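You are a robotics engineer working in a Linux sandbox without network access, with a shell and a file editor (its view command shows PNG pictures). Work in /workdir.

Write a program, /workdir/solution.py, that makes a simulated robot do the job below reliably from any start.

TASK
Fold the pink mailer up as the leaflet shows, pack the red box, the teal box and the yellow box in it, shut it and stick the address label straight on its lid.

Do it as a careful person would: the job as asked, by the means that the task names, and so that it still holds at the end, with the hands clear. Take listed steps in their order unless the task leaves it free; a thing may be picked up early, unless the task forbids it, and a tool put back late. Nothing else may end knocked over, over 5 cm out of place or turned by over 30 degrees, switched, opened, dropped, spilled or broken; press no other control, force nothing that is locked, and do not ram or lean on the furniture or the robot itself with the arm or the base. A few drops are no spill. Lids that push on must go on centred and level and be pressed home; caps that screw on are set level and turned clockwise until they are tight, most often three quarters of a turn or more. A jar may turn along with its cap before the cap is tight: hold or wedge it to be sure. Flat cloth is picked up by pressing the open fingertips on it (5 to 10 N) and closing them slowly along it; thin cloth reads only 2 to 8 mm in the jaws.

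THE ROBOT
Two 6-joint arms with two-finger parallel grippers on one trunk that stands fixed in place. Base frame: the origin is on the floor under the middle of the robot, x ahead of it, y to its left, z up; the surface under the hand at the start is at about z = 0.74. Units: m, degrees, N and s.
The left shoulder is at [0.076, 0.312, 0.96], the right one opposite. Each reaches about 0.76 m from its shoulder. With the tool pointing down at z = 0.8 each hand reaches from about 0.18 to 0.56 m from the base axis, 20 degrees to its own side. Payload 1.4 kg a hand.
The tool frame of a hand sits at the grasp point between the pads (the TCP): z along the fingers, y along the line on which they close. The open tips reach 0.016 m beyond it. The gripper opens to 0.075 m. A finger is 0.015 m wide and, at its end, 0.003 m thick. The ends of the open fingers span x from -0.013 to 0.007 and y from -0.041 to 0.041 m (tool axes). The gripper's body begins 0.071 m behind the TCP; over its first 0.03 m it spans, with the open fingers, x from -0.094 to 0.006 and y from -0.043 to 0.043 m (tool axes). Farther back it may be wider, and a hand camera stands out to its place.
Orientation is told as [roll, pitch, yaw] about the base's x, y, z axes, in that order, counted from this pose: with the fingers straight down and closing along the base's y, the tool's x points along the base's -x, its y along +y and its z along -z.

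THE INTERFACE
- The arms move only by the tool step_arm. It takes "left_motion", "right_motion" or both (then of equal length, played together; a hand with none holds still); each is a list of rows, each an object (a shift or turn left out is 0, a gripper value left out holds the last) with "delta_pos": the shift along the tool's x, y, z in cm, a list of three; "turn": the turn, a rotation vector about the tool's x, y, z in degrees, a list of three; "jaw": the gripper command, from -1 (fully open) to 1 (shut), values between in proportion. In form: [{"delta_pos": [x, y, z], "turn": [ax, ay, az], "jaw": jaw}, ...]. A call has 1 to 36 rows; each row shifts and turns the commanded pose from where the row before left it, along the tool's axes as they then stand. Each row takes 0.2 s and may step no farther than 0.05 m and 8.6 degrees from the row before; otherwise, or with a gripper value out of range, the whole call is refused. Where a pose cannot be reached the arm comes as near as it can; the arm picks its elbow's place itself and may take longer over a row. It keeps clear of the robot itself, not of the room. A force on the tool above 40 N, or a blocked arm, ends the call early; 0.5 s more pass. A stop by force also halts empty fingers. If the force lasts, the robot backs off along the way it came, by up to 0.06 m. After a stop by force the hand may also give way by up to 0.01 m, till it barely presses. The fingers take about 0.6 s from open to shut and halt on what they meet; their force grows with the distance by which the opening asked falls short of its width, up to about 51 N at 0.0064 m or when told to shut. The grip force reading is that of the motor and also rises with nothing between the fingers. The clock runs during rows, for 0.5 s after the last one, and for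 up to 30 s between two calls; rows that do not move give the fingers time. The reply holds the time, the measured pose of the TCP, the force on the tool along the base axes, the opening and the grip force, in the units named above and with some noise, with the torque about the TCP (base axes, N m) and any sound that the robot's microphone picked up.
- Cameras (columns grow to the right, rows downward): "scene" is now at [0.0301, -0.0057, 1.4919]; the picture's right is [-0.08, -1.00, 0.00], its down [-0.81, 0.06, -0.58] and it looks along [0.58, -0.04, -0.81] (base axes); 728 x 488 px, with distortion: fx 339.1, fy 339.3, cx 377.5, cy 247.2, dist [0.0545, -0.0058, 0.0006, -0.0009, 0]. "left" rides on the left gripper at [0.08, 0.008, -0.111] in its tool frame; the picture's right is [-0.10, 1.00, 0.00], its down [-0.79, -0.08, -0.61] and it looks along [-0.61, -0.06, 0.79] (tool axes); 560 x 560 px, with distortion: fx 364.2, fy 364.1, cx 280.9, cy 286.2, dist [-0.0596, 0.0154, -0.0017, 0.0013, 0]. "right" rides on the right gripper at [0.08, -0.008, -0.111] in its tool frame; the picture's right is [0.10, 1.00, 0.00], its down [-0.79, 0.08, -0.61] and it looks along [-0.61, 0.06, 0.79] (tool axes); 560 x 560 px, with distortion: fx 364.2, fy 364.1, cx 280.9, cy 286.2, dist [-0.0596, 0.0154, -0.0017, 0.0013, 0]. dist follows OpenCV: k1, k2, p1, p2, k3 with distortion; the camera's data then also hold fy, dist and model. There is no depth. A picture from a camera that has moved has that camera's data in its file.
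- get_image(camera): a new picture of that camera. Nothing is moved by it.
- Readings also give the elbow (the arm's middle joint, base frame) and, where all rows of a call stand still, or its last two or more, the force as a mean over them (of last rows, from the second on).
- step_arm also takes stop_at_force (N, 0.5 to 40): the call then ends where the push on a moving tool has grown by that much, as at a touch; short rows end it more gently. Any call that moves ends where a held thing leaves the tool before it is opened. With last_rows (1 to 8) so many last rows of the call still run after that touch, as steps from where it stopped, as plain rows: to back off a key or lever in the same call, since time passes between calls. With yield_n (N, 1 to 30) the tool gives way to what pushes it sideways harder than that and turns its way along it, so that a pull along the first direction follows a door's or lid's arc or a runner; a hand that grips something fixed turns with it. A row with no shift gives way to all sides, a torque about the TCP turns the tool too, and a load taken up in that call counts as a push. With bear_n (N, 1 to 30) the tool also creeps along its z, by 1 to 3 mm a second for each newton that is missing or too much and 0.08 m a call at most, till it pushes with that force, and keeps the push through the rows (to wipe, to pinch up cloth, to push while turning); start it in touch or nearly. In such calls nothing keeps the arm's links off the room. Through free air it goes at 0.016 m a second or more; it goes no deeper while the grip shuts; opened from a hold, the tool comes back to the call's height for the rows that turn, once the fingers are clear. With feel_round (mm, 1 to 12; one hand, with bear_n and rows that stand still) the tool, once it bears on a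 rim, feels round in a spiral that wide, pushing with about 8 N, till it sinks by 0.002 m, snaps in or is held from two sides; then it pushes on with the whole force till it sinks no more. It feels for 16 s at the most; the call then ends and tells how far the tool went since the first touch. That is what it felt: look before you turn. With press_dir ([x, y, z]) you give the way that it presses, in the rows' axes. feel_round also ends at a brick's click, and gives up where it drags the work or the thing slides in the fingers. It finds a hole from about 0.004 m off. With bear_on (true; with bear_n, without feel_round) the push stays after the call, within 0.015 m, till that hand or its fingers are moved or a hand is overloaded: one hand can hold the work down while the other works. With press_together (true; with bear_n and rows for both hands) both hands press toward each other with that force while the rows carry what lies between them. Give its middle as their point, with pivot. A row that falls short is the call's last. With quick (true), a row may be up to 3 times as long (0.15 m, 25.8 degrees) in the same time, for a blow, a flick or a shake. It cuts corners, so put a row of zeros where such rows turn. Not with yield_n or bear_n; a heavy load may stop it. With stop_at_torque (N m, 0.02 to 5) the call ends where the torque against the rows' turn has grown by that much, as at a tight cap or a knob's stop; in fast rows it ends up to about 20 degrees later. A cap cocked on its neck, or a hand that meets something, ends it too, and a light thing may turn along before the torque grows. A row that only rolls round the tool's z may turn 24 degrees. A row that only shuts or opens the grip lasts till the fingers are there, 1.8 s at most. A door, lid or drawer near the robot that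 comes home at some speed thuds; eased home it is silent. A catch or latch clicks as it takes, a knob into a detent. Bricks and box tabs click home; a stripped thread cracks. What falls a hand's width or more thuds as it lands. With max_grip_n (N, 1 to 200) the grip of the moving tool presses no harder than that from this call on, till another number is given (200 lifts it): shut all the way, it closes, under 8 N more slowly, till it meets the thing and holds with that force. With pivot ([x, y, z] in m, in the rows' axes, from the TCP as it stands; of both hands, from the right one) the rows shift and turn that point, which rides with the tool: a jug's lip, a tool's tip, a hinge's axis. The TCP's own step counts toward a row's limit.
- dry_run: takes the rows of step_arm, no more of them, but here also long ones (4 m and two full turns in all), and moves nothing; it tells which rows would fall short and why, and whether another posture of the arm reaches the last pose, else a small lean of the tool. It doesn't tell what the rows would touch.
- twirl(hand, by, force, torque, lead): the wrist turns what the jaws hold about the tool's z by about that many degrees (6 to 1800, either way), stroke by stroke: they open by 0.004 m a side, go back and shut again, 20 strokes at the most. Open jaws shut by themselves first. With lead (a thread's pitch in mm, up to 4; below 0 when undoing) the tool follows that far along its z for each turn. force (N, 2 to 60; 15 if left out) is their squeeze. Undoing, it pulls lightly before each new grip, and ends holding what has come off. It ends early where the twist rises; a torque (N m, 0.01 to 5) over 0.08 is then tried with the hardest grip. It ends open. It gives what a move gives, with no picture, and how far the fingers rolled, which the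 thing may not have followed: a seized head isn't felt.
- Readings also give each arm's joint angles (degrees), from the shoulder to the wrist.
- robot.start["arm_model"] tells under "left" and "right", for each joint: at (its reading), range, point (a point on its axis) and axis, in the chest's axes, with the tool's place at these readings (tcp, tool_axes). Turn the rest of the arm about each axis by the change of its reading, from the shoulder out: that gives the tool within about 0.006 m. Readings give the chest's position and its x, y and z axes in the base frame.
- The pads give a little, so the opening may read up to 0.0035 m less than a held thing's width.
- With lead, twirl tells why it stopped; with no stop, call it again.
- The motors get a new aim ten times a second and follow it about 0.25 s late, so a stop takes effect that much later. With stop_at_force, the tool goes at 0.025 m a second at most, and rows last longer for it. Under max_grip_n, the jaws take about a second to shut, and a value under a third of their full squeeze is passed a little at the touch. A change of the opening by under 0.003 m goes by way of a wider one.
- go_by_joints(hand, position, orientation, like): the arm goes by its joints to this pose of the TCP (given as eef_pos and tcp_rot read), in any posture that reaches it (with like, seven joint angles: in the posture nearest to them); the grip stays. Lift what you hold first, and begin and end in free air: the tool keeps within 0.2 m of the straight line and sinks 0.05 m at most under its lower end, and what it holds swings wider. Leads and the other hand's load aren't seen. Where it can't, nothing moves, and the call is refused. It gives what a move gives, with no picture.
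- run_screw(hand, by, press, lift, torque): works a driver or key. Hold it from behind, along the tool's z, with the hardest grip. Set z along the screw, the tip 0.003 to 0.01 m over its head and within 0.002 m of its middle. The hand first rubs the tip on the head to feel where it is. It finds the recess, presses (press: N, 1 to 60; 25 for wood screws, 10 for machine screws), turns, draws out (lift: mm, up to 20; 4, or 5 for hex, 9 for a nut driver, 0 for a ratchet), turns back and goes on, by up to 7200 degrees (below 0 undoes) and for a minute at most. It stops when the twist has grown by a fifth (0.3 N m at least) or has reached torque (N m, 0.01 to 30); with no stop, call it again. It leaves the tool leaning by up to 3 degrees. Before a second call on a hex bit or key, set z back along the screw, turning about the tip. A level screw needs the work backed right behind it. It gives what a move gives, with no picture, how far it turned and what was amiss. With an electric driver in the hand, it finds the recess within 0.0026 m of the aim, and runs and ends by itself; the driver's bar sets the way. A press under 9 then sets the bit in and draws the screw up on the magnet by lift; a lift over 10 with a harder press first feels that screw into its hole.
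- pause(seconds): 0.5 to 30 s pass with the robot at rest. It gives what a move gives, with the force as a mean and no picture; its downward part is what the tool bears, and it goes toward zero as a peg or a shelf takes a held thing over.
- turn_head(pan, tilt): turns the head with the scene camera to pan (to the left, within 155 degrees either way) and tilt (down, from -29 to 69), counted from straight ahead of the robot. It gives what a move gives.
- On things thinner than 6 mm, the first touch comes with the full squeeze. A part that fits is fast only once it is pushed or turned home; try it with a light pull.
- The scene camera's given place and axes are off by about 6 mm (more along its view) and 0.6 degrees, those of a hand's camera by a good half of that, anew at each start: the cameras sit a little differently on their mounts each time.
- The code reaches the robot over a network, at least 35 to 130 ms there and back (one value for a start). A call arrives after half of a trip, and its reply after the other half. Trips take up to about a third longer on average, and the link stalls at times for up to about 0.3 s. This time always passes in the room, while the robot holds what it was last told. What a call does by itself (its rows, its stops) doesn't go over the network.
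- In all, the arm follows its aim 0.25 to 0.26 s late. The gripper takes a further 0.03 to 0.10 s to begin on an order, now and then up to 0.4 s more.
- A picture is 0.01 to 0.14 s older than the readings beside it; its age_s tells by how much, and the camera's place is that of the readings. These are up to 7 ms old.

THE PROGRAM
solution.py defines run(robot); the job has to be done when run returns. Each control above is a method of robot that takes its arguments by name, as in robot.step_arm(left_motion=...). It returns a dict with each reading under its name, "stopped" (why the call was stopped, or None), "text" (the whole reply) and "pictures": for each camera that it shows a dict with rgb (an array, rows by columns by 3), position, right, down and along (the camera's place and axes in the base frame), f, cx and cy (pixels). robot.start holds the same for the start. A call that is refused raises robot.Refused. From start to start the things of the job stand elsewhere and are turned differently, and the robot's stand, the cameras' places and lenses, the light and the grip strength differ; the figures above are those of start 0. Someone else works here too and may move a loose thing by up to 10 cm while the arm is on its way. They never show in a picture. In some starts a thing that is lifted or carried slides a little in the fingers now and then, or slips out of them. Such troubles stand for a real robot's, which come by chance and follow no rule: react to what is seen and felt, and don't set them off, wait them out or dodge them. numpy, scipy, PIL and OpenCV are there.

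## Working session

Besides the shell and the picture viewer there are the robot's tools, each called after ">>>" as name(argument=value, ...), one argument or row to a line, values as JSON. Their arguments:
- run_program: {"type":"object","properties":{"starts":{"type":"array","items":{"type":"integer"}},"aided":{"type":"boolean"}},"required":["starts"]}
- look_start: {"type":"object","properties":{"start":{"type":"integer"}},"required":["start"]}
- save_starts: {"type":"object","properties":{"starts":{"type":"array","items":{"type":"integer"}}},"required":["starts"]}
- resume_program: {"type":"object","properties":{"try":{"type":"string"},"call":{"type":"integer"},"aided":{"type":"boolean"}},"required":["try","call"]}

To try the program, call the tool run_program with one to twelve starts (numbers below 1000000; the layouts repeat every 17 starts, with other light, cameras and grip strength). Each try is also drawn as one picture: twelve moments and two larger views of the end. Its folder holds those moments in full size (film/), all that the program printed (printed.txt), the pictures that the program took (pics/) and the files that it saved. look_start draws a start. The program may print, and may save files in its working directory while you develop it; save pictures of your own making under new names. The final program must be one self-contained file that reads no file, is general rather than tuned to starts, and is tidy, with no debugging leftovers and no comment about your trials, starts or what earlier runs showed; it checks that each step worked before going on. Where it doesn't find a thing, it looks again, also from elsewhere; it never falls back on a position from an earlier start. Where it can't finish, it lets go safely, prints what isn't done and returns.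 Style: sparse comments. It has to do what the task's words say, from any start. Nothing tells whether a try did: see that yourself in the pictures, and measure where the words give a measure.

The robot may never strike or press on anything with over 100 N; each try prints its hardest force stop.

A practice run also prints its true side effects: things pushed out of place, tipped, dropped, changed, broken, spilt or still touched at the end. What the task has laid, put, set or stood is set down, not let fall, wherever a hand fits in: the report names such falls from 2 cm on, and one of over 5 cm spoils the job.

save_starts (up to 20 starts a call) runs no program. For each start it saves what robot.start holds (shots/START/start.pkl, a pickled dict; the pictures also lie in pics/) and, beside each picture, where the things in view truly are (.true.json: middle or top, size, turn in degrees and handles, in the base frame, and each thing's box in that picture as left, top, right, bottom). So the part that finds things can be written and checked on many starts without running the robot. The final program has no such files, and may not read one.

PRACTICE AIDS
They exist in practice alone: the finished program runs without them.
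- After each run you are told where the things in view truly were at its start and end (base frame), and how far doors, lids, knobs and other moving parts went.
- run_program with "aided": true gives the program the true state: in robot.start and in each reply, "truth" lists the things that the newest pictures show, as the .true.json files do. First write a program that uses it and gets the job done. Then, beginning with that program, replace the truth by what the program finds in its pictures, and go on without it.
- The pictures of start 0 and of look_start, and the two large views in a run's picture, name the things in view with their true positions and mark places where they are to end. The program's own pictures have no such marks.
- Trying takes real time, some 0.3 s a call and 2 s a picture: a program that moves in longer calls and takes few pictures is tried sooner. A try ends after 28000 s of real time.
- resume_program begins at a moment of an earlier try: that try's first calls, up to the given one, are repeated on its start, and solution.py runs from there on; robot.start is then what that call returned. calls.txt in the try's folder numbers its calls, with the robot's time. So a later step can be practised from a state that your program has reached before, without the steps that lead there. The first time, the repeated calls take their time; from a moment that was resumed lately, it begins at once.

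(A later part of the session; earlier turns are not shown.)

```bash
cd /workdir && sed -n 28,100p runs/100_start75/log.txt | cut -c1-190; echo ======; sed -n 38,66p runs/100_start80/log.txt | cut -c1-190; sed -n 150,184p runs/100_start80/log.txt | cut -c1-170
```

```text
drag [-25 -60 0] [195 50 0] 25
   look 33 s [-0.8 -0.4 0.2] 143 0.93 | M372,-172,-43 
dragged  l c [-30 2 0] d [6 4 1] w 0 F [-2 -1 4] | M382,-174,-50 
   look 34 s [-17.4 -32.6 8.5] 290 0.98 | M382,-174,-50 
   ways 0 30 4.16
   ways 7 0 14
   peek 35 r [0.5 2.2 0] e [0 -0.1 -1 -0.1 0 0] 66 0.96 | M382,-174,-50
squeeze  r c [-86 47 0] d [-2 -5 -3] w 68.2 F [0 0 27] | M381,-173,-50 
rolled   r c [-55 47 1] d [11 -4 -9] w 46 F [0 -1 23] | M381,-173,-50 FW9
   peek 36 r [-0.2 3.5 0.1] e [0 -0.1 -2.9 -0.1 0.1 0] F10 68 0.97 | M381,-173,-50
   pinch 0.7 6.7 -15.5 FW9
squeeze  r c [-88 47 2] d [-5 -2 -4] w 62.8 F [-1 -1 26] | M379,-171,-50 FW9
rolled   r c [-62 47 3] d [3 -1 -6] w 58 F [-3 -2 22] | M379,-171,-50 FW52
   peek 37 r [-1.1 5.7 0.3] e [0 -0.2 -2.4 -0.2 0.1 0] F22 66 0.96 | M379,-171,-50
   pinch 1.4 1.3 -3.5 FW22
   look 38 s [-2.2 3.1 0.4] F17 288 0.98 | M379,-171,-50 
goal [425 -140 -70] 4.16 14.68 24 [0 0 0]
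drag [-25 -60 0] [195 50 0] 25
   look 39 s [-2.2 0 0.5] F19 138 0.91 | M379,-171,-50 
   >> ['stopped in row 3 (right hand): the force on the tool passed its limit at 40 N (the readings are from after the stop); the commanded pose is now the measured one']
TROUBLE stopped in row 3 (right hand): the force on the tool passed its limit at 40 N (the readings are from after the stop); the commanded pose is now the measured one M379,-171,-50 FW22
   look 40 s [3.5 1.3 -0.8] F16 289 0.98 | M381,-170,-50 
== raise the front wall (not yet): call 108 t 175.9 view 40 M381,-170,-50  
-- raise the front wall 1
goal [425 -120 -70] 4.16 12.91 24 [0 0 0]
drag [-25 60 0] [195 -50 0] 25
   look 41 s [-0.7 -0.5 0.2] F17 201 0.95 | M381,-170,-50 
dragged  l c [-10 116 0] d [1 -1 1] w 0 F [-3 -1 4] | M394,-149,-60 FW22
   look 42 s [-6.1 -14.3 -0.2] F17 290 0.98 | M394,-149,-60 
goal [425 -140 -70] 4.16 14.68 24 [0 0 0]
drag [-25 -60 0] [195 50 0] 25
   look 43 s [-1.2 0.2 0.4] F18 144 0.87 | M394,-149,-60 
dragged  l c [-20 -37 0] d [1 0 1] w 0 F [-3 -2 10] | M411,-154,-65 FW22
   look 44 s [3.5 -2.7 2.3] F17 298 1 | M411,-154,-65 
   ways 4 30 11.18
   peek 45 r [1.6 4.3 -0.2] e [-0.1 -0.2 -1 -0.1 -0.1 0] 78 0.95 | M411,-154,-65
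press    r c [29 58 1] d [2 -5 -3] w 0 F [-1 0 17] | M411,-154,-65 FW22
   peek 46 l [-3.1 -0.6 0.5] e [0.1 0 1.2 -0.1 0.1 0] 83 0.81 | M411,-154,-65
swing    l c [-104 -62 21] d [4 2 3] w 0 F [-1 -1 -2] | M411,-154,-65 FW38
swing    l c [-88 -62 37] d [-4 1 -3] w 0 F [-3 1 -2] | M411,-154,-65 FW49
swing    l c [-77 -62 43] d [3 0 2] w 0 F [-3 0 0] | M411,-154,-65 FW69
swing    l c [-57 -62 48] d [0 1 -2] w 0 F [-4 0 0] | M411,-155,-65 
swing    l c [-46 -62 47] d [4 0 -2] w 0 F [-4 -1 1] | M411,-155,-65 FW106
back     l c [-106 -62 89] d [3 -1 1] w 0 F [2 0 0] | M411,-155,-65 FW51
   look 47 s [0.2 -0.3 0] LFE5 RFE-2 F47 289 0.98 | M411,-155,-65 
== raise the front wall: call 141 t 239.2 view 47 M411,-155,-65  
-- fold the back wall 
goal [425 -100 -80] -17.73 14.25 36 [0 0 0]
carry right 1 (-58, -45, 32, (90, 0, 0)) 25
   peek 48 r [2.1 1.8 0.1] e [-0.1 -0.1 0.2 -0.1 0.1 0] 86 0.92 | M411,-155,-65
   >> ['stopped in row 3 (right hand): the force on the tool passed its limit at 40 N (the readings are from after the stop); the commanded pose is now the measured one']
TROUBLE stopped in row 3 (right hand): the force on the tool passed its limit at 40 N (the readings are from after the stop); the commanded pose is now the measured one M421,-173,-62 FW54
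   look 49 s [10 -18.9 2.3] LFE5 RFE2 F46 283 0.96 | M421,-173,-62 
== fold the back wall (not yet): call 149 t 257.2 view 49 M421,-173,-62  
-- fold the back wall 1
goal [440 -100 -90] -44.33 16.76 28 [0 0 0]
carry right 1 (-58, -45, 32, (90, 0, -10)) 25
   peek 50 r [1.9 1.2 0] e [-0.1 0 0.4 -0.2 0.1 0] 94 0.95 | M421,-173,-62
clamp    r c [-58 -43 32] d [7 7 12] w 1.6 F [0 0 1] | M432,-177,-62/1 
led      r c [-65 -50 41] d [5 5 3] w 1.6 F [0 1 0] | M420,-174,-62 
led      r c [-119 4 41] d [1 2 3] w 1.6 F [1 -2 2] | M421,-122,-85 
led      r c [-123 21 41] d [1 2 3] w 1.6 F [0 -3 1] | M429,-114,-90 
led      r c [-123 21 41] d [1 2 3] w 1.6 F [1 -1 1] | M429,-114,-90 
led      r c [-123 21 41] d [1 2 3] w 1.6 F [1 -2 0] | M429,-114,-90 
   look 51 s [-2 -14.8 1.1] LFE6 RFE-0 F47 292 0.99 | M429,-127,-89 
   ways 10 4 10.92
   ways 6 0 26.6
   peek 52 r [4.7 -1.1 -0.4] e [-0.2 0 0.4 0 0 0] 58 1 | M429,-127,-89
squeeze  r c [252 38 -1] d [-1 -3 -4] w 67.6 F [1 -1 25] | M430,-129,-89 
squeeze  r c [252 38 -1] d [1 -3 -4] w 63.2 F [0 -1 26] | M430,-129,-89 
rolled   r c [222 38 0] d [-9 -2 -8] w 44.2 F [1 -2 22] | M430,-130,-89 TF8
   peek 53 r [4.8 -2.7 -0.4] e [-0.2 0.1 0.6 0 -0.1 0] F6 61 1 | M430,-130,-89
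   pinch 0.7 7 -12 TF8
======
squeeze  r c [-85 -47 0] d [1 0 -3] w 70.7 F [-1 1 27] | M385,-190,-26 
squeeze  r c [-85 -47 0] d [1 0 -3] w 70.3 F [-2 0 29] | M385,-190,-26 
squeeze  r c [-85 -47 0] d [0 0 -3] w 69.5 F [-2 1 27] | M385,-190,-26 
rolled   r c [-50 -47 1] d [3 1 -4] w 63.8 F [-3 -1 23] | M385,-190,-26 FW49
   peek 36 r [-0.1 -2.4 -0.4] e [0 0.1 -1.1 0 0.1 0] F20 55 0.77 | M388,-191,-26
   pinch 0.2 8 2.3 FW20
   look 37 s [1.4 -0.3 -0.2] F16 293 0.99 | M388,-191,-26 FW20
goal [395 -180 -40] 5.68 16.89 20 [0 0 0]
drag [-25 175 0] [195 -50 0] 25
   look 38 s [-0.2 -0.3 0] F16 247 0.97 | M388,-191,-26 
dragged  l c [21 176 0] d [3 -1 3] w 0 F [-3 1 5] | M397,-195,-33 
   look 39 s [7.4 -2.5 2.1] F16 292 1 | M397,-195,-33 
   ways 9 20 12.32
   peek 40 r [-2.3 0.3 -0.2] e [0.1 0 -1.3 -0.1 0 0] 94 0.97 | M397,-195,-33
press    r c [30 -56 1] d [2 1 -2] w 0 F [-1 0 17] | M397,-195,-33 FW20
   peek 41 l [-0.9 0.4 -0.5] e [0 0 0.9 0 0 0] 74 0.76 | M397,-195,-33
   >> ['stopped in row 2 (left hand): the force on the tool passed its limit at 40 N (the readings are from after the stop); the commanded pose is now the measured one']
TROUBLE stopped in row 2 (left hand): the force on the tool passed its limit at 40 N (the readings are from after the stop); the commanded pose is now the measured one M397,-195,-33 FW20
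   >> ['right hand out of reach, approached as far as the arm can: row 10 (row 10: joint 4 at its end (1 is at the shoulder); short by 0.011 m and 0.0 degrees)']
   miss right [-10.6 6.9 21.1] [-0.4 0 -0.6]
   look 42 s [0.1 -0.5 0] LFE0 RFE-0 F15 291 1 | M397,-195,-33 
== raise the front wall (not yet): call 123 t 204.4 view 42 M397,-195,-33  
-- raise the front wall 1
   ways 9 20 12.32
   peek 43 r [-2.9 0.1 -0.3] e [0.1 0 -2.2 -0.1 0 0] 88 0.93 | M397,-195,-33
press    r c [29 -57 2] d [1 1 -3] w 0 F [-2 0 17] | M397,-195,-33 FW20
   peek 44 l [-0.3 1 -0.6] e [0 0 1.6 0.1 0 0] 76 0.78 | M397,-195,-33
swing    l c [-105 60 19] d [-6 -1 -3] w 0 F [-2 1 0] | M397,-195,-33 FW24
swing    l c [-97 60 30] d [-7 -1 -1] w 0 F [-2 0 -1] | M397,-195,-33 FW38
swing    l c [-41 58 43] d [-2 0 0] w 0 F [-5 0 0] | M480,-216,-27 BW92 FW110 RBE-42
swing    l c [-28 58 36] d [-1 0 -1] w 0 F [-4 0 0] | M480,-216,-27 BW92 FW130 RBE-42
swing    l c [-17 58 24] d [-5 0 3] w 0 F [-7 2 4] | M480,-216,-27 BW92 FW142 LFE-7 RBE-42 RFE-7
swing    l c [-16 58 21] d [-4 1 3] w 0 F [-7 2 6] | M480,-216,-27 BW92 FW146 LBE-42 LFE-16 RBE-42 RFE-16
swing    l c [-16 58 21] d [-4 1 3] w 0 F [-4 0 7] | M480,-216,-27 BW92 FW147 LBE-42 LFE-18 RBE-42 RFE-18
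back     l c [-106 58 89] d [1 0 2] w 0 F [2 0 0] | M480,-216,-27 BW92 FW79 LFE-5 LID-5 RBE-42 RFE-5
   look 59 s [1.5 1.3 -0.2] LBE-41 LFE-4 RBE-43 RFE-4 B93 F1 F76 LID-6 333 0.95 | M480,-216,-27 RBE-42 RFE-5
== crease the front wall: call 237 t 390.7 view 59 M480,-216,-27 RBE-42 RFE-5 
-- fold the left ears in 
goal [357 -171 0] -99 4.05 12 [0 0 0]
carry right 1 (-58, -45, 32, (90, 0, 0)) 25
   peek 60 r [0.4 0.3 0.2] e [0 0 -0.3 -0.2 0.1 0] 94 0.96 | M480,-216,-27
clamp    r c [-58 -45 32] d [0 0 0] w 1.1 F [-1 -1 0] | M478,-214,-27/1 BW92 LFE-5 LID-5 RBE-42 RFE-5
led      r c [-58 -45 34] d [1 0 0] w 1.1 F [1 3 -1] | M478,-214,-27/1 BW92 LFE-5 LID-5 RBE-42 RFE-5
led      r c [-145 -37 34] d [2 -1 0] w 1.1 F [2 1 0] | M406,-176,-30/1 BW92 LFE-5 LID-5 RBE-42 RFE-5
led      r c [-161 -94 34] d [-1 -2 0] w 1.1 F [1 1 0] | M348,-184,0/1 BW91 LFE-5 LID-5 RBE-42 RFE-5
led      r c [-159 -93 34] d [-1 -2 -1] w 1.1 F [-1 -1 1] | M351,-183,0/2 BW91 LFE-5 LID-5 RBE-42 RFE-5
led      r c [-158 -94 34] d [-1 -2 -1] w 1.1 F [0 0 0] | M351,-184,0/2 BW91 LFE-5 LID-5 RBE-42 RFE-5
   look 61 s [-2 -0.6 0] LBE-41 LFE-2 RBE-43 RFE1 B91 F1 F70 LID-6 464 0.99 | M351,-184,0 
   ways 0 12 1.8
   peek 62 r [-1.3 2.3 0.1] e [0.1 -0.1 0.8 0.1 -0.1 0] 84 0.91 | M351,-184,0
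clamp    r c [-59 -53 31] d [1 0 1] w 1.1 F [-1 0 0] | M351,-185,0 BW90 LFE-5 LID-5 RBE-42 RFE-3
   peek 63 l [0 -0.4 -0.3] e [0 0 -0.2 0.1 0 0] 91 0.79 | M351,-185,0
ear      l c [49 54 7] d [1 0 2] w 0 F [-3 1 0] | M352,-186,-1 BW83 LBE172 LFE-5 RFE-2
back     l c [16 149 85] d [0 0 1] w 0 F [1 -1 0] | M352,-185,0 LFE-5 RFE-2
   peek 64 l [-1.9 -1.5 -0.6] e [0.1 0.1 -0.7 -0.1 -0.3 0] 206 0.87 | M352,-185,0
ear      l c [-47 54 33] d [0 0 1] w 0 F [1 4 0] | M350,-184,1 BW84 LFE172 RBE-40 RFE-2
back     l c [-29 124 101] d [-1 -1 1] w 0 F [0 0 -1] | M350,-184,1 RFE-3
   look 65 s [-0.6 0.1 0.3] LBE78 LFE86 RBE-42 RFE0 B85 F1 F70 LID-6 458 1 | M350,-184,1 FW79 RBE-40 RFE-3
== fold the left ears in (not yet): call 270 t 450.7 view 65 M350,-184,1 FW79 RBE-40 RFE-3 
-- fold the left ears in 1
goal [350 -180 0] 5.45 3.72 16 [0 0 0]
carry right 1 (-58, -45, 32, (90, 0, 0)) 25
   peek 66 r [-0.8 -1.1 0.1] e [0 0 0.2 -0.3 -0.1 0] 69 0.87 | M350,-184,1
clamp    r c [-59 -46 32] d [2 2 0] w 1.1 F [-2 0 0] | M350,-182,1/1 BW85 LID-6 RBE-40 RFE-3
```

```bash
cd /workdir && cat src/h_fold.py
```

```text
def arc(radius, deg):
    return np.array([radius * np.cos(np.radians(deg)), 0, radius * np.sin(np.radians(deg))])


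def ways(rig, creases, points, arms=None, alone=0):
    return [Way(Frame(rig, arm, *crease, flip), points, alone, shy=False) for crease in creases for arm in arms or rig.arms for flip in (1, -1)]


def holds(rig, spots, hands, berth=0):
    options = [Way(Frame(rig, arm), [(x - 22, y, 95, hand, SHUT), (x, y, 0)], 1, berth) for arm in rig.arms for x, y in spots for hand in hands]
    return [way for way in options if keeps_off(way, 1, rig.mailer, NAMES[1:5])] or options


def bearing_on(x, y, z, force):
    """Points that let a fingertip land before it begins to press."""
    return [(x, y, z, None, None, (0, 0, -f)) for f in (0, 1.5, 3, force)]


def press(hold, force):
    above, (x, y, _) = hold.points
    hold.frame.reach(above)
    check(hold.frame)
    hold.frame.go((x, y, 60), (x, y, 12), free=True)
    hold.frame.go(*bearing_on(x, y, 0, force), speed=0.05, tag='press')


def swing(m, hand, radius, until, most, force=0.5):
    """Turns a panel about its crease with a fingertip that keeps to its arc and pushes as hard as it must. Gives the angle reached."""
    deg = bearing(m.tip()[::2])
    for _ in range(14):
        if deg > until or force > most or norm(m.tip()[::2]) > 64 > 120 - deg:
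            break
        goal = min(deg + 20, until + 6)
        force += (goal - deg) / 50
        push = arc(force, goal + 90) - arc(goal < 60, goal)
        m.go((*arc(np.interp(goal, [5, 30, 60], [57, 52, radius]), goal), hand, None, tuple(push)), speed=0.08, tag='swing')
        deg = bearing(m.tip()[::2])
        force += np.clip((goal - deg) / 8, -1, 2)
    return deg


EDGES = {'front': (61.5, [(-56, v, 180) for v in (-45, 45)]), 'flap': (56.2, [(227.3, v, 0) for v in (-35, 35)])}


def pinch_job(rig, name):
    length, creases = EDGES[name]
    return [ways(rig, creases, [(length - 35, 0, 0, (90, 0, 0)), (length + 3, 0, 0), (length - 42, 0, 20, (90, -40, 0))])]


def pinch(m, length, lean):
    """One fingertip bears on the card by the crease, the other grips the free edge and is rolled up with it.
    Gives the opening, less the panel's length, before and after the roll."""
    arm, x = m.arm, length - 32.5
    m.go((x, 0, 20, (90, lean, 0)), (x, 0, 9), speed=0.05, free=True)
    m.go(*bearing_on(x, 0, -1, 27 - m.rig.tries), speed=0.04)
    for force in (16, 20, 25):
        m.go((x, 0, -1, None, length / 1000 - 0.014), wait=3, max_grip_n=force, tag='squeeze')
        slack = arm.width * 1000 - length
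        if slack < 8:
            break
    inner = TIP + Y * m.flip * arm.width / 2
    m.go((m.tip()[0] - arm.width * 500, 0, 0, (90, -42, 0), None, (0, 0, -25)), spin=25, max_grip_n=12, point=inner, tag='rolled')
    return slack, arm.width * 1000 - length


def raise_edge(rig, name, later):
    arrange(rig, later, pinch_job(rig, name))
    m, length = arrange(rig, pinch_job(rig, name), later)[0].frame, EDGES[name][0]
    arm, lean, shapes = m.arm, 0.7, [{name: 18}, {name: 0}]
    above = (length - 32, 0, 45, (90, 0, 0), OPEN)
    m.reach(above)
    check(m)
    rig.expect(*shapes, {name: 40})
    for _ in range(6):
        slack = grip = -20
        with suppress(Stop):
            slack, grip = pinch(m, length, lean)
        x, _, z = m.local(arm.aim()[0] + arm.aim()[1] @ (TIP - arm.point))
        m.go((x, 0, z, None, arm.width, FREE), (x + 10, 0, z + 12, None, OPEN))
        m.go((x + 12, 0, 55), above, max_grip_n=200, free=True)
        fit = sight(m, shapes)
        note('   pinch', lean, slack, grip, angles())
        if not fit or grip > -7 or fit.state[name] > 11:
            break
        lean = np.clip(lean + (-1.2 if slack < -2 else 0.7), -2, 3.5)
    m.go((length - 20, 0, 80))
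    overlook(rig)
    rig.mailer[name] = max(rig.mailer[name], fit.state[name] - 2 if fit else 0)
    return rig.mailer[name] > 9


def front_job(rig):
    sweep = [(76, 0, 5), (56, 0, 5), *[arc(49, a) for a in (45, 80, 115, 150)], (-62, 0, 25)]
    work = [Way(Frame(rig, arm, -56, 58 * end, 180, flip), [(76, 0, 70, (90, lean, -aside * end * flip), SHUT), *sweep], 1)
            for lean, aside in ((28, 0), (26, 13)) for end in (1, -1) for arm in rig.arms for flip in (1, -1)]
    if rig.mailer['back'] < 20:
        spots, leans = [(32, v) for v in (-55, 55)], ((25, 0), (15, 20), (15, -20), (0, 30), (0, -30))
    else:
        spots, leans = [(20, v) for v in (-70, 70)], ((-4, 0), (-4, 14), (-4, -14), (-4, 28), (-4, -28))
    return [work, holds(rig, spots, [(h, *lean) for h in (90, -90) for lean in leans], 0.015)]


def front_wall(rig, until):
    """Swings the front wall up to an angle, from which it springs back about half way."""
    if rig.mailer['front'] < 9 and not raise_edge(rig, 'front', front_job(rig)):
        return
    work, hold = arrange(rig, front_job(rig), *([ears_job(rig, 1)] if rig.mailer['back'] > 20 else []))
    m, (above, start, under, *_), rest = work.frame, work.points, (until - 7) * 0.55
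    m.reach(above)
    press(hold, 16)
    check(m)
    m.go(start, speed=0.08, free=True)
    rig.expect({'front': rest, 'Lfront ear': -3, 'Rfront ear': -3}, {'front': rig.mailer['front']})
    m.go(under if rig.mailer['front'] < 35 else arc(54, 25), speed=0.08)
    deg = swing(m, None, 49 if until < 100 else 46, until, 12)
    m.go((*arc(49, deg - 15), None, None, FREE), *[arc(52, a) for a in range(int(deg) - 40, 60, -30)], (50, 0, 90), tag='back')
    x, y, _ = hold.points[1]
    hold.frame.go((x, y, 0, None, None, FREE), (x - 10, y, 100), free=True)
    overlook(rig)
    if rig.mailer['front'] > rest - 14 and deg > until - 8:
        rig.mailer['front'] = np.clip(rig.mailer['front'], rest - 3, rest + 3)
        return True


SCOOP = [(224, 0, 10, (90, 25, 0), 0.036), (193, 0, 11), (185, 0, 50), (166, 0, 97, (90, 25, 0, 22))]
LIFT = [(deg, (90, lean, 0, 22)) for deg, lean in ((30, 25), (48, 22), (66, 15), (85, 5), (104, -4))]
BEHIND = [(190, 0, 175, (90, 25, 0, 22), SHUT), (212, 0, 125), (205, 0, 60, (90, 30, 0)), (180, 0, 14, (90, 33, 0)), (135, 0, 12), (60, 0, 32), arc(48, 68)]
OVER = [(*arc(48, 85), (90, 30, 0)), (*arc(48, 118), (90, 22, 0)), arc(48, 135)]


def back_job(rig):
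    return [ways(rig, [(56, v, 0) for v in (-55, -25, 25, 55)], [arc(48, 166).tolist() + [OVER[1][3]], *SCOOP, *[(*arc(208, deg), hand) for deg, hand in LIFT], *BEHIND, *OVER], alone=1),
            holds(rig, [(-12, v) for v in (-55, 55)], [(h, x, y) for h in (70, 90, 110, -70, -90, -110) for x, y in ((-26, 0), (-24, 20), (-24, -20))])]


def pull_up(m):
    """Scoops up the flap, and pulls the lid and the back wall upright by it."""
    m.go(SCOOP[0], speed=0.08, free=True)
    m.go(*SCOOP[1:], speed=0.08, tag='scoop')
    clamp(m, (176, 0, 91))
    for deg, hand in LIFT:
        m.go((*arc(norm(m.tip()[::2]), deg), hand, None, tuple(arc(2, deg))), speed=0.1)
    radius = norm(m.tip()[::2])
    m.go((*arc(radius, 85), (90, 8, 0, 22), None, FREE), (*arc(radius, 68), (90, 20, 0, 22)))
    m.go((*arc(radius, 68), None, 0.03), arc(radius + 50, 62), tag='off')
    if not look(m.rig, [{'back': 38, 'lid': 2, 'flap': 4}, {'back': 2, 'lid': 0, 'flap': 15}, {'back': 5, 'lid': 50, 'flap': 0}]) or m.rig.mailer['back'] < 20:
        raise Trouble('the back wall did not stay up')


def back_wall(rig):
    """Lifts the back wall, then pushes it over from behind."""
    flat = rig.mailer['back'] < 20
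    if flat and rig.mailer['flap'] < 9 and not raise_edge(rig, 'flap', back_job(rig)):
        return
    work, hold = arrange(rig, back_job(rig))
    m = work.frame
    m.reach((SCOOP[0][0], 0, 60, *SCOOP[0][3:]) if flat else (240, 0, 170, *BEHIND[0][3:]))
    press(hold, 13)
    check(m)
    ears = {side + 'back ear': -5 for side in 'LR'}
    rig.expect({'back': 84, 'lid': -8, 'flap': 2, **ears}, {'back': 45, 'lid': 0, 'flap': 3}, {'back': 0, 'lid': 0, 'flap': 15})
    if flat:
        pull_up(m)
    wider = max(0, arc(227, rig.mailer['back'])[0] - 174)
    m.go(*[(x + wider, *rest) for x, *rest in BEHIND[:4]], free=True, tag='behind')
    m.go(*BEHIND[4:], speed=0.08, tag='up')
    swing(m, OVER[0][3], 49, 95, 9, 2.2)
    deg = swing(m, OVER[1][3], 49, 130, 14, 3.5)
    x, y, _ = hold.points[1]
    if deg > 122:
        m.go((*arc(48, deg + 5), None, None, (-4, 0, -6)), tag='bear')
        hold.frame.go((x, y, 3, None, None, FREE), (x - 36, y, 75), (x - 140, y, 110), tag='gone')
        for force in (8, 13, 17, 20, 22, 24, 26, 28, 30):
            m.go((*arc(50, 160 if force == 8 else 166), None, None, (-2, 0, -force)), speed=0.08, tag='over')
            note('      z', m.tip()[2])
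            if m.tip()[2] < 11 - force / 4:
                break
        m.go((*arc(48, 160), None, None, (0, 0, -2)), (*arc(48, 140), None, None, FREE))
    m.go((*arc(50, 115), None, None, FREE), (*arc(52, 85), (90, 30, 0)), arc(60, 50), (90, 0, 50), (120, 0, 140), tag='back')
    if deg <= 122:
        raise Trouble('the back wall could not be pushed over')
    overlook(rig)
    return rig.mailer['back'] > 83 - 3 * rig.tries
```

```bash
cd /workdir && for f in runs/09[5-9]_*/log.txt runs/100_*/log.txt; do echo -n "$(echo $f | cut -d/ -f2 | sed s/_start/:/)="; grep -E "^   clicks|^top" $f | awk '{ if ($1=="top") t++; else { printf "%s%s,", $2, (t? "(s" t ")" : ""); t=0 } }'; echo -n "  "; done; echo; cat src/g_move.py
```

```text
095:17=2,2,  095:18=2,0(s4),0(s4),  095:19=2(s2),2,  095:20=0,0,  095:21=2,2,  095:22=2,0,0,2,  095:23=2,2,  095:24=0,0,0,  095:27=2,0(s4),  095:29=2(s2),0,2,  095:30=2,2(s1),  095:32=0(s4),  098:25=2,2(s1),  098:26=2,2,  098:28=2,2,  098:31=2,2,  098:33=2,2,  098:36=2,2,  098:37=2,2,  098:40=  098:41=2,2,  098:44=2,2(s1),  098:46=2,2,  098:47=2,2,  099:51=2,2,  099:54=2,2,  099:57=2,2,  099:58=2,2,  099:60=  099:61=  099:62=2,2,  099:63=2,2,  099:64=2,2,  099:65=2,2,  099:66=2,2,  099:67=2,2,  100:69=2,2(s1),  100:70=2,2,  100:71=2,2,  100:72=2,2,  100:73=2,0(s16),0(s16),  100:75=2,2,  100:76=2,2(s1),  100:77=2,2,  100:78=2,2,  100:80=2,2(s1),  100:83=2,2,  100:84=2,0,2,  


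FREE = (0, 0, 0)


def estimate(view, state, loose, shapes):
    """The best fit to a scene picture of any of the shapes, near the mailer's last place or else farther off."""
    votes, fits = pinkness(view), []
    for wide in (False, True):
        for k, shape in enumerate(shapes or [{}]):
            free = {**dict.fromkeys(loose, 3), **dict.fromkeys(shape, 7)}
            guess = {**state, **shape}
            if wide:
                guess = locate(view, guess, guess['a'] + np.arange(-60, 61, 5), 0.2)
            for _ in range(2):
                fit = Fit(view, unfold(view, guess, free), {**FLAT, **free}, (0.0005, 0.05), (10, 6, 4, 4))
                guess = {**guess, **{k: fit.state[k] for k in FLAT}}
                fits.append((votes[view.fill(outlines(fit.state)) > 0].sum() * fit.share ** 0.25 * (0.99 if k else 1), fit))
        best = max(fits, key=lambda f: f[0])[1]
        if best.share > 0.88:
            break
    return best


def look(rig, shapes=(), share=0.7):
    """Updates the mailer's place and the creases that the shapes name. Gives the picture if it agreed."""
    view = rig.view()
    fit = estimate(view, rig.mailer, rig.loose, shapes)
    note('   look', rig.nview, 's', np.array([(fit.state[k] - rig.mailer[k]) * (1000 if k in 'xy' else 1) for k in 'xya']), *[f'{short(k)}{fit.state.get(k, 0):.0f}' for k in sorted(fit.keys[3:])], fit.count, fit.share, '|', mtruth(), angles() if shapes else '')
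    if fit.count < 60 or fit.share < share - 0.15 * (fit.count > 180):
        return None
    named = set(FLAT).union(*shapes, [name for name in rig.loose if 'ear' in name])
    rig.mailer = {**rig.mailer, **{name: fit.state[name] for name in named}}
    rig.mailer.update({name: max(rig.mailer[name], -48) for name in named if 'ear' in name}, back=min(rig.mailer['back'], 91))
    return view


def peek(m, shapes=({},)):
    """The best fit of any of the shapes to a picture from a frame's hand, if it agrees."""
    rig, view = m.rig, m.rig.view(m.arm)
    fits = [Fit(view, {**rig.mailer, **shape}, {**FLAT, **dict.fromkeys(rig.loose, 3), **dict.fromkeys(shape, 7)}, (0.004, 0.4)) for shape in shapes]
    fit = max(fits, key=lambda fit: fit.share * fit.count ** 0.5)
    note('   peek', rig.nview, m.arm.name[0], np.array([(fit.state[k] - rig.mailer[k]) * (1000 if k in 'xy' else 1) for k in 'xya']), 'e', fit.e * [1000, 1000, 1000, 1, 1, 1], *[f'{short(k)}{fit.state[k]:.0f}' for k in shapes[0]], fit.count, fit.share, '|', mtruth())
    return fit if fit.count >= 25 and fit.share >= 0.66 and apart(place_of(fit.state), place_of(rig.mailer)) < 0.024 else None


def sight(m, shapes=({},)):
    """Sets a frame to what its hand's camera sees, so that the arm's errors drop out."""
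    fit = peek(m, shapes)
    if fit:
        m.thing = dict(zip('xyza', np.insert(place_of(fit.state), 2, 0) - fit.e[[0, 1, 2, 5]]))
    return fit


def verify(rig):
    """Tells whether the head's camera sees the mailer, which must be where it was."""
    before = place_of(rig.mailer)
    seen = look(rig, share=0.6)
    if apart(place_of(rig.mailer), before) > 0.02:
        raise Trouble('the mailer has moved')
    return seen


def check(m):
    """A last look before a hand goes in."""
    if not sight(m):
        if not verify(m.rig) and m.rig.tries < 2:
            raise Trouble('the mailer cannot be seen')
        m.thing = m.rig.mailer


def overlook(rig):
    park(rig, *rig.arms)
    shapes = list(rig.shapes)
    for share in (0.7, 0.65, 0.55):
        view = look(rig, shapes, share)
        if view:
            rig.table, rig.shapes = survey(view, rig.mailer), ()
            return view
        shapes = [{**{name: rig.mailer[name] for name in rig.loose}, **shape} for shape in [*rig.shapes, {}]]
    raise Hopeless('the mailer is out of sight or out of shape')


def reaching(arm, tip):
    """A hand that leans towards its shoulder as far as it must to get there."""
    out = tip - shoulder(arm.side)
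    lean = -unit(bearing(out)) * np.interp(norm(out[:2]), [0.3, 0.42, 0.5, 0.58, 0.65], [0, 8, 18, 33, 48])
    return tool(np.clip(bearing(out), -25, 25), *lean[:2])


LID = 62.5
ON_BLANK = np.vstack([corners((-25, 25), (-175, -122, -60, 0, 60, 122, 175), (0,)), corners((87, 145, 195), (-50, 0, 50), (0,))]) / 1000
ON_FRONT = np.array([-0.058 * X])
ON_LID = corners((-36, 0, 38), (-69, 69), (LID,)) / 1000


def drag(rig, path, spots):
    """Slides the mailer under two fingertips, as far along the path as one hold reaches; else under one, without turning it."""
    if any(arm.load for arm in rig.arms):
        raise Trouble('no hand is free to slide the mailer')
    P = spread(spots + TABLE * Z, path)[0]
    R = [np.array([[reaching(arm, p) for p in row] for row in P]) for arm in rig.arms]
    far = [norm((P - shoulder(arm.side))[..., :2]) for arm in rig.arms]
    ok = [(leeway(rig, arm, P, axes) > 6) & (r < 0.56) for arm, axes, r in zip(rig.arms, R, far)]
    A, B = (balls(arm.side, P, axes) for arm, axes in zip(rig.arms, R))
    span = norm(spots[:, None] - spots)
    clear = (between(A[:, :, None], B[:, None]) > 0.04) & (A[:, :, None, 4, 1] - B[:, None, :, 4, 1] > 0.1)
    good = np.cumprod(ok[0][:, :, None] & ok[1][:, None] & clear & (span > 0.135), axis=0)
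    strain = (good * (np.maximum(far[0] - 0.44, 0)[:, :, None] + np.maximum(far[1] - 0.44, 0)[:, None])).max(0)
    pair = np.unravel_index(np.argmax(good.sum(0) * span - 5 * strain), span.shape)
    n = good[:, pair[0], pair[1]].sum()
    note('drag', spots[pair[0]] * 1000, spots[pair[1]] * 1000, n)
    tracks = {arm: (P[:n, i], axes[:n, i]) for arm, axes, i in zip(rig.arms, R, pair)}
    if n < 2:
        path = path * [1, 1, 0] + path[0] * Z
        p, n = spread(spots.mean(0)[None] + TABLE * Z, path)[0][:, 0], len(path)
        arm = rig.left if p[:, 1].mean() > 0 else rig.right
        tracks = {arm: (p, np.array([reaching(arm, point) for point in p]))}
    travel(rig, {arm: (p[0] + 0.08 * Z, axes[0], SHUT) for arm, (p, axes) in tracks.items()})
    verify(rig)
    rig.move({arm: [(p[0] + 0.012 * Z,)] for arm, (p, axes) in tracks.items()}, free=True)
    rig.move({arm: [(p[0],), (None, None, None, -6 * Z)] for arm, (p, axes) in tracks.items()}, speed=0.05)
    every = int(np.clip(0.015 / max(norm(np.diff(p, axis=0)).max() for p, axes in tracks.values()), 1, n - 1))
    paths = {}
    for arm, (p, axes) in tracks.items():
        way = np.gradient(p, axis=0)
        push = 3 * way / (norm(way)[:, None] + 1e-6) - 6 * Z
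        paths[arm] = [(None, None, None, push[0])] + [(p[k], axes[k], None, push[k]) for k in (*range(every, n - 1, every), n - 1)]
    rig.move(paths, speed=0.2, tag='dragged')
    rig.move({arm: [(None, None, None, -2 * Z), (arm.pose()[0] + 0.07 * Z, None, None, 0 * Z)] for arm in tracks})
    rig.mailer = {**rig.mailer, **dict(zip('xya', path[n * 2 // 3]))}


def work_free(rig):
    """If the gift board lies on the blank, one hand holds it while the other draws the blank out."""
    view = overlook(rig)
    card = morph(view.fill(outlines(rig.mailer)), cv2.MORPH_ERODE, 3)
    dark = view.log[..., 1] < np.median(view.log[card, 1]) - 0.25
    board = morph(tinted(view, 'board') & dark, cv2.MORPH_OPEN, 5) & (view.hidden == 0)
    card = morph(card, cv2.MORPH_DILATE, 15 if rig.tries else 1)
    P = GRID[GRID[:, 0, 0] > rig.table.near + 0.03] + BOARD * Z
    stuck, bare = (P[view.sample(np.uint8(mask), view.project(P)) > 0] for mask in (board & card, morph(board, cv2.MORPH_ERODE, 7)))
    note('   overlap', len(stuck))
    if len(stuck) < (8 if rig.tries else 20) or rig.tries > 3:
        return True
    stuck = stuck.mean(0) - BOARD * Z
    bare = bare[norm(bare - stuck) < 0.28]
    spots = spread(ON_BLANK + TABLE * Z, place_of(rig.mailer)[None])[0][0]
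    pulls = (spots - stuck) * 0.06 / norm(spots - stuck)[:, None]
    axes = np.array([reaching(rig.right, p) for p in spots])
    merit = np.minimum(np.minimum(leeway(rig, rig.right, spots + 1.8 * pulls, axes), leeway(rig, rig.right, spots, axes)), 10)
    k = np.argmax(merit + np.minimum(standing(rig, place_of(rig.mailer) + pulls)[0], 20) / 2 - 40 * abs(norm(spots - stuck) - 0.22))
    pin = bare[np.argmin(np.maximum(norm((bare - shoulder(1))[:, :2]), 0.4) - 0.5 * np.minimum(norm(bare - spots[k]), 0.25) + abs(norm(bare - stuck) - 0.21))]
    note('   free', stuck * 1000, pin * 1000, spots[k] * 1000, merit[k])
    tips = {rig.left: (pin, reaching(rig.left, pin)), rig.right: (spots[k], axes[k])}
    travel(rig, {arm: (p + 0.08 * Z, R, SHUT) for arm, (p, R) in tips.items()})
    rig.move({arm: [(p + 0.012 * Z,)] for arm, (p, R) in tips.items()}, free=True)
    rig.move({arm: [(p,), (None, None, None, (arm.side - 7) * Z)] for arm, (p, R) in tips.items()}, speed=0.03)
    rig.move({rig.right: [(spots[k] + pulls[k], None, None, 75 * pulls[k] - 8 * Z)]}, speed=0.06, wait=2, tag='drawn')
    rig.move({arm: [(None, None, None, -2 * Z), (arm.pose()[0] + 0.07 * Z, None, None, 0 * Z)] for arm in rig.arms})
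    rig.mailer = {**rig.mailer, **dict(zip('xya', place_of(rig.mailer) + 0.75 * pulls[k]))}


def clamp(m, point):
    """Shuts the fingers on card."""
    m.go((*point[:3], None, SHUT), wait=3, tag='clamp')
    if not 0.0006 < m.arm.width < 0.006:
        raise Trouble('the fingers missed the card')


def take(hold):
    m, (above, low) = hold.frame, hold.points[:2]
    m.reach(above)
    check(m)
    m.go((*above[:2], 60), (*above[:2], low[2]), speed=0.08, free=True)
    clamp(m, low)


def let_go(hold):
    above, low = hold.points[:2]
    z = hold.frame.tip()[2]
    hold.frame.go((*low[:2], z, low[3], above[4], FREE), (*low[:2], z), (*above[:2], z + 6), above)


PLACES_ON_FRONT = [(-55, 32), (-45, 32), (-45, 40), (-35, 32), (-35, 40), (-22, 32), (-22, 41)]


def carry(rig, path):
    """Grips the standing front wall and leads the mailer along the path, as far as one grip reaches."""
    hands = [(heading, 0, lean) for heading in (90, -90) for lean in (-25, -10, 0, 15, 30)]
    ways = [way for arm in rig.arms if not arm.load for flip in (1, -1) for way in grasps(Frame(rig, arm, flip=flip), hands, PLACES_ON_FRONT[1:])]
    spare = np.minimum.accumulate(np.array([way.margin(path) for way in ways]), axis=1)
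    counts = (spare > 4).sum(1)
    k = np.argmax([n + min(row[n - 1], 15) / 20 - abs(way.points[0][3][2]) / 200 for n, row, way in zip(counts, spare, ways)] + rig.whim(len(ways)) / 10)
    hold, n = ways[k], counts[k]
    note('carry', hold.arm.name, hold.frame.flip, hold.points[1], n)
    if n < 3:
        raise Trouble('no hand can take the mailer by its front wall')
    take(hold)
    x, y, z, hand = hold.points[1]
    m, path = hold.frame, path[:n]
    off = place_of(m.thing) - path[0]
    off[2] = wrap(off[2])
    things = [{**m.thing, **dict(zip('xya', place))} for place in path + np.linspace(off, 0, n)]
    poses = [m.path([(x, y, max(z + 2, m.tip()[2] - 3), hand)], thing)[0][:2] for thing in things]
    every = max(1, int(1 / max(norm(poses[1][0] - poses[0][0]) / 0.025, abs(path[1, 2] - path[0, 2]) / 6, 0.1)))
    marks, arm = [0, *range(every, n - 1, every), n - 1], hold.arm
    for leg in [marks[:1], *(marks[k:k + 4] for k in range(1, len(marks), 4)), marks[-1:], marks[-1:]]:
        lag = (arm.aim()[0] - arm.pose()[0]) * [1, 1, 0]
        rig.move({arm: [(poses[k][0] + lag, poses[k][1]) for k in leg]}, tag='led')
    rig.mailer = {**rig.mailer, **dict(zip('xya', path[-1]))}
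    m.thing = {**things[-1], 'x': things[-1]['x'] + lag[0], 'y': things[-1]['y'] + lag[1]}
    let_go(hold)


def covered(rig):
    return rig.mailer['back'] + rig.mailer['lid'] > 118


def arrange(rig, *jobs, least=7):
    """Brings the mailer to where the first job can be done, and gives the best ways of doing it."""
    enough, slip = np.inf, np.zeros(3)
    for attempt in range(7):
        score = margins(jobs[0], place_of(rig.mailer)[None])[0]
        if score.max() > min(enough, max(least + min(rig.tries, 2) - attempt, min(least, 3))):
            best = np.unravel_index(np.argmax(np.minimum(score, 15) + score / 100 + rig.whim(*score.shape) * (score > min(score.max(), 3) - 1)), score.shape)
            note('   ways', *best, score[best])
            return [ways[k] for ways, k in zip(jobs[0], best)]
        spots = ON_LID if covered(rig) else ON_FRONT if rig.mailer['front'] > 35 else ON_BLANK
        path = best_path(rig, jobs, spots)
        hoped = margins(jobs[0], path[-1:]).max()
        note('goal', path[-1] * [1000, 1000, 1], score.max(), hoped, standing(rig, path)[0].min(), slip * [1000, 1000, 1])
        path = path - np.linspace(0 * slip, slip, len(path))
        if spots is ON_FRONT:
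            carry(rig, path)
        else:
            drag(rig, path, spots)
        overlook(rig)
        there = apart(path[-1], place_of(rig.mailer)) < 0.02
        slip = there * wrap(place_of(rig.mailer) - path[-1]) * [0.7, 0.7, 0.5]
        enough = max(min(hoped - 2.5, 4) - attempt / 2, 0.5 - min(rig.tries, 3)) if there else np.inf
    raise Trouble('the mailer could not be brought within reach')
```

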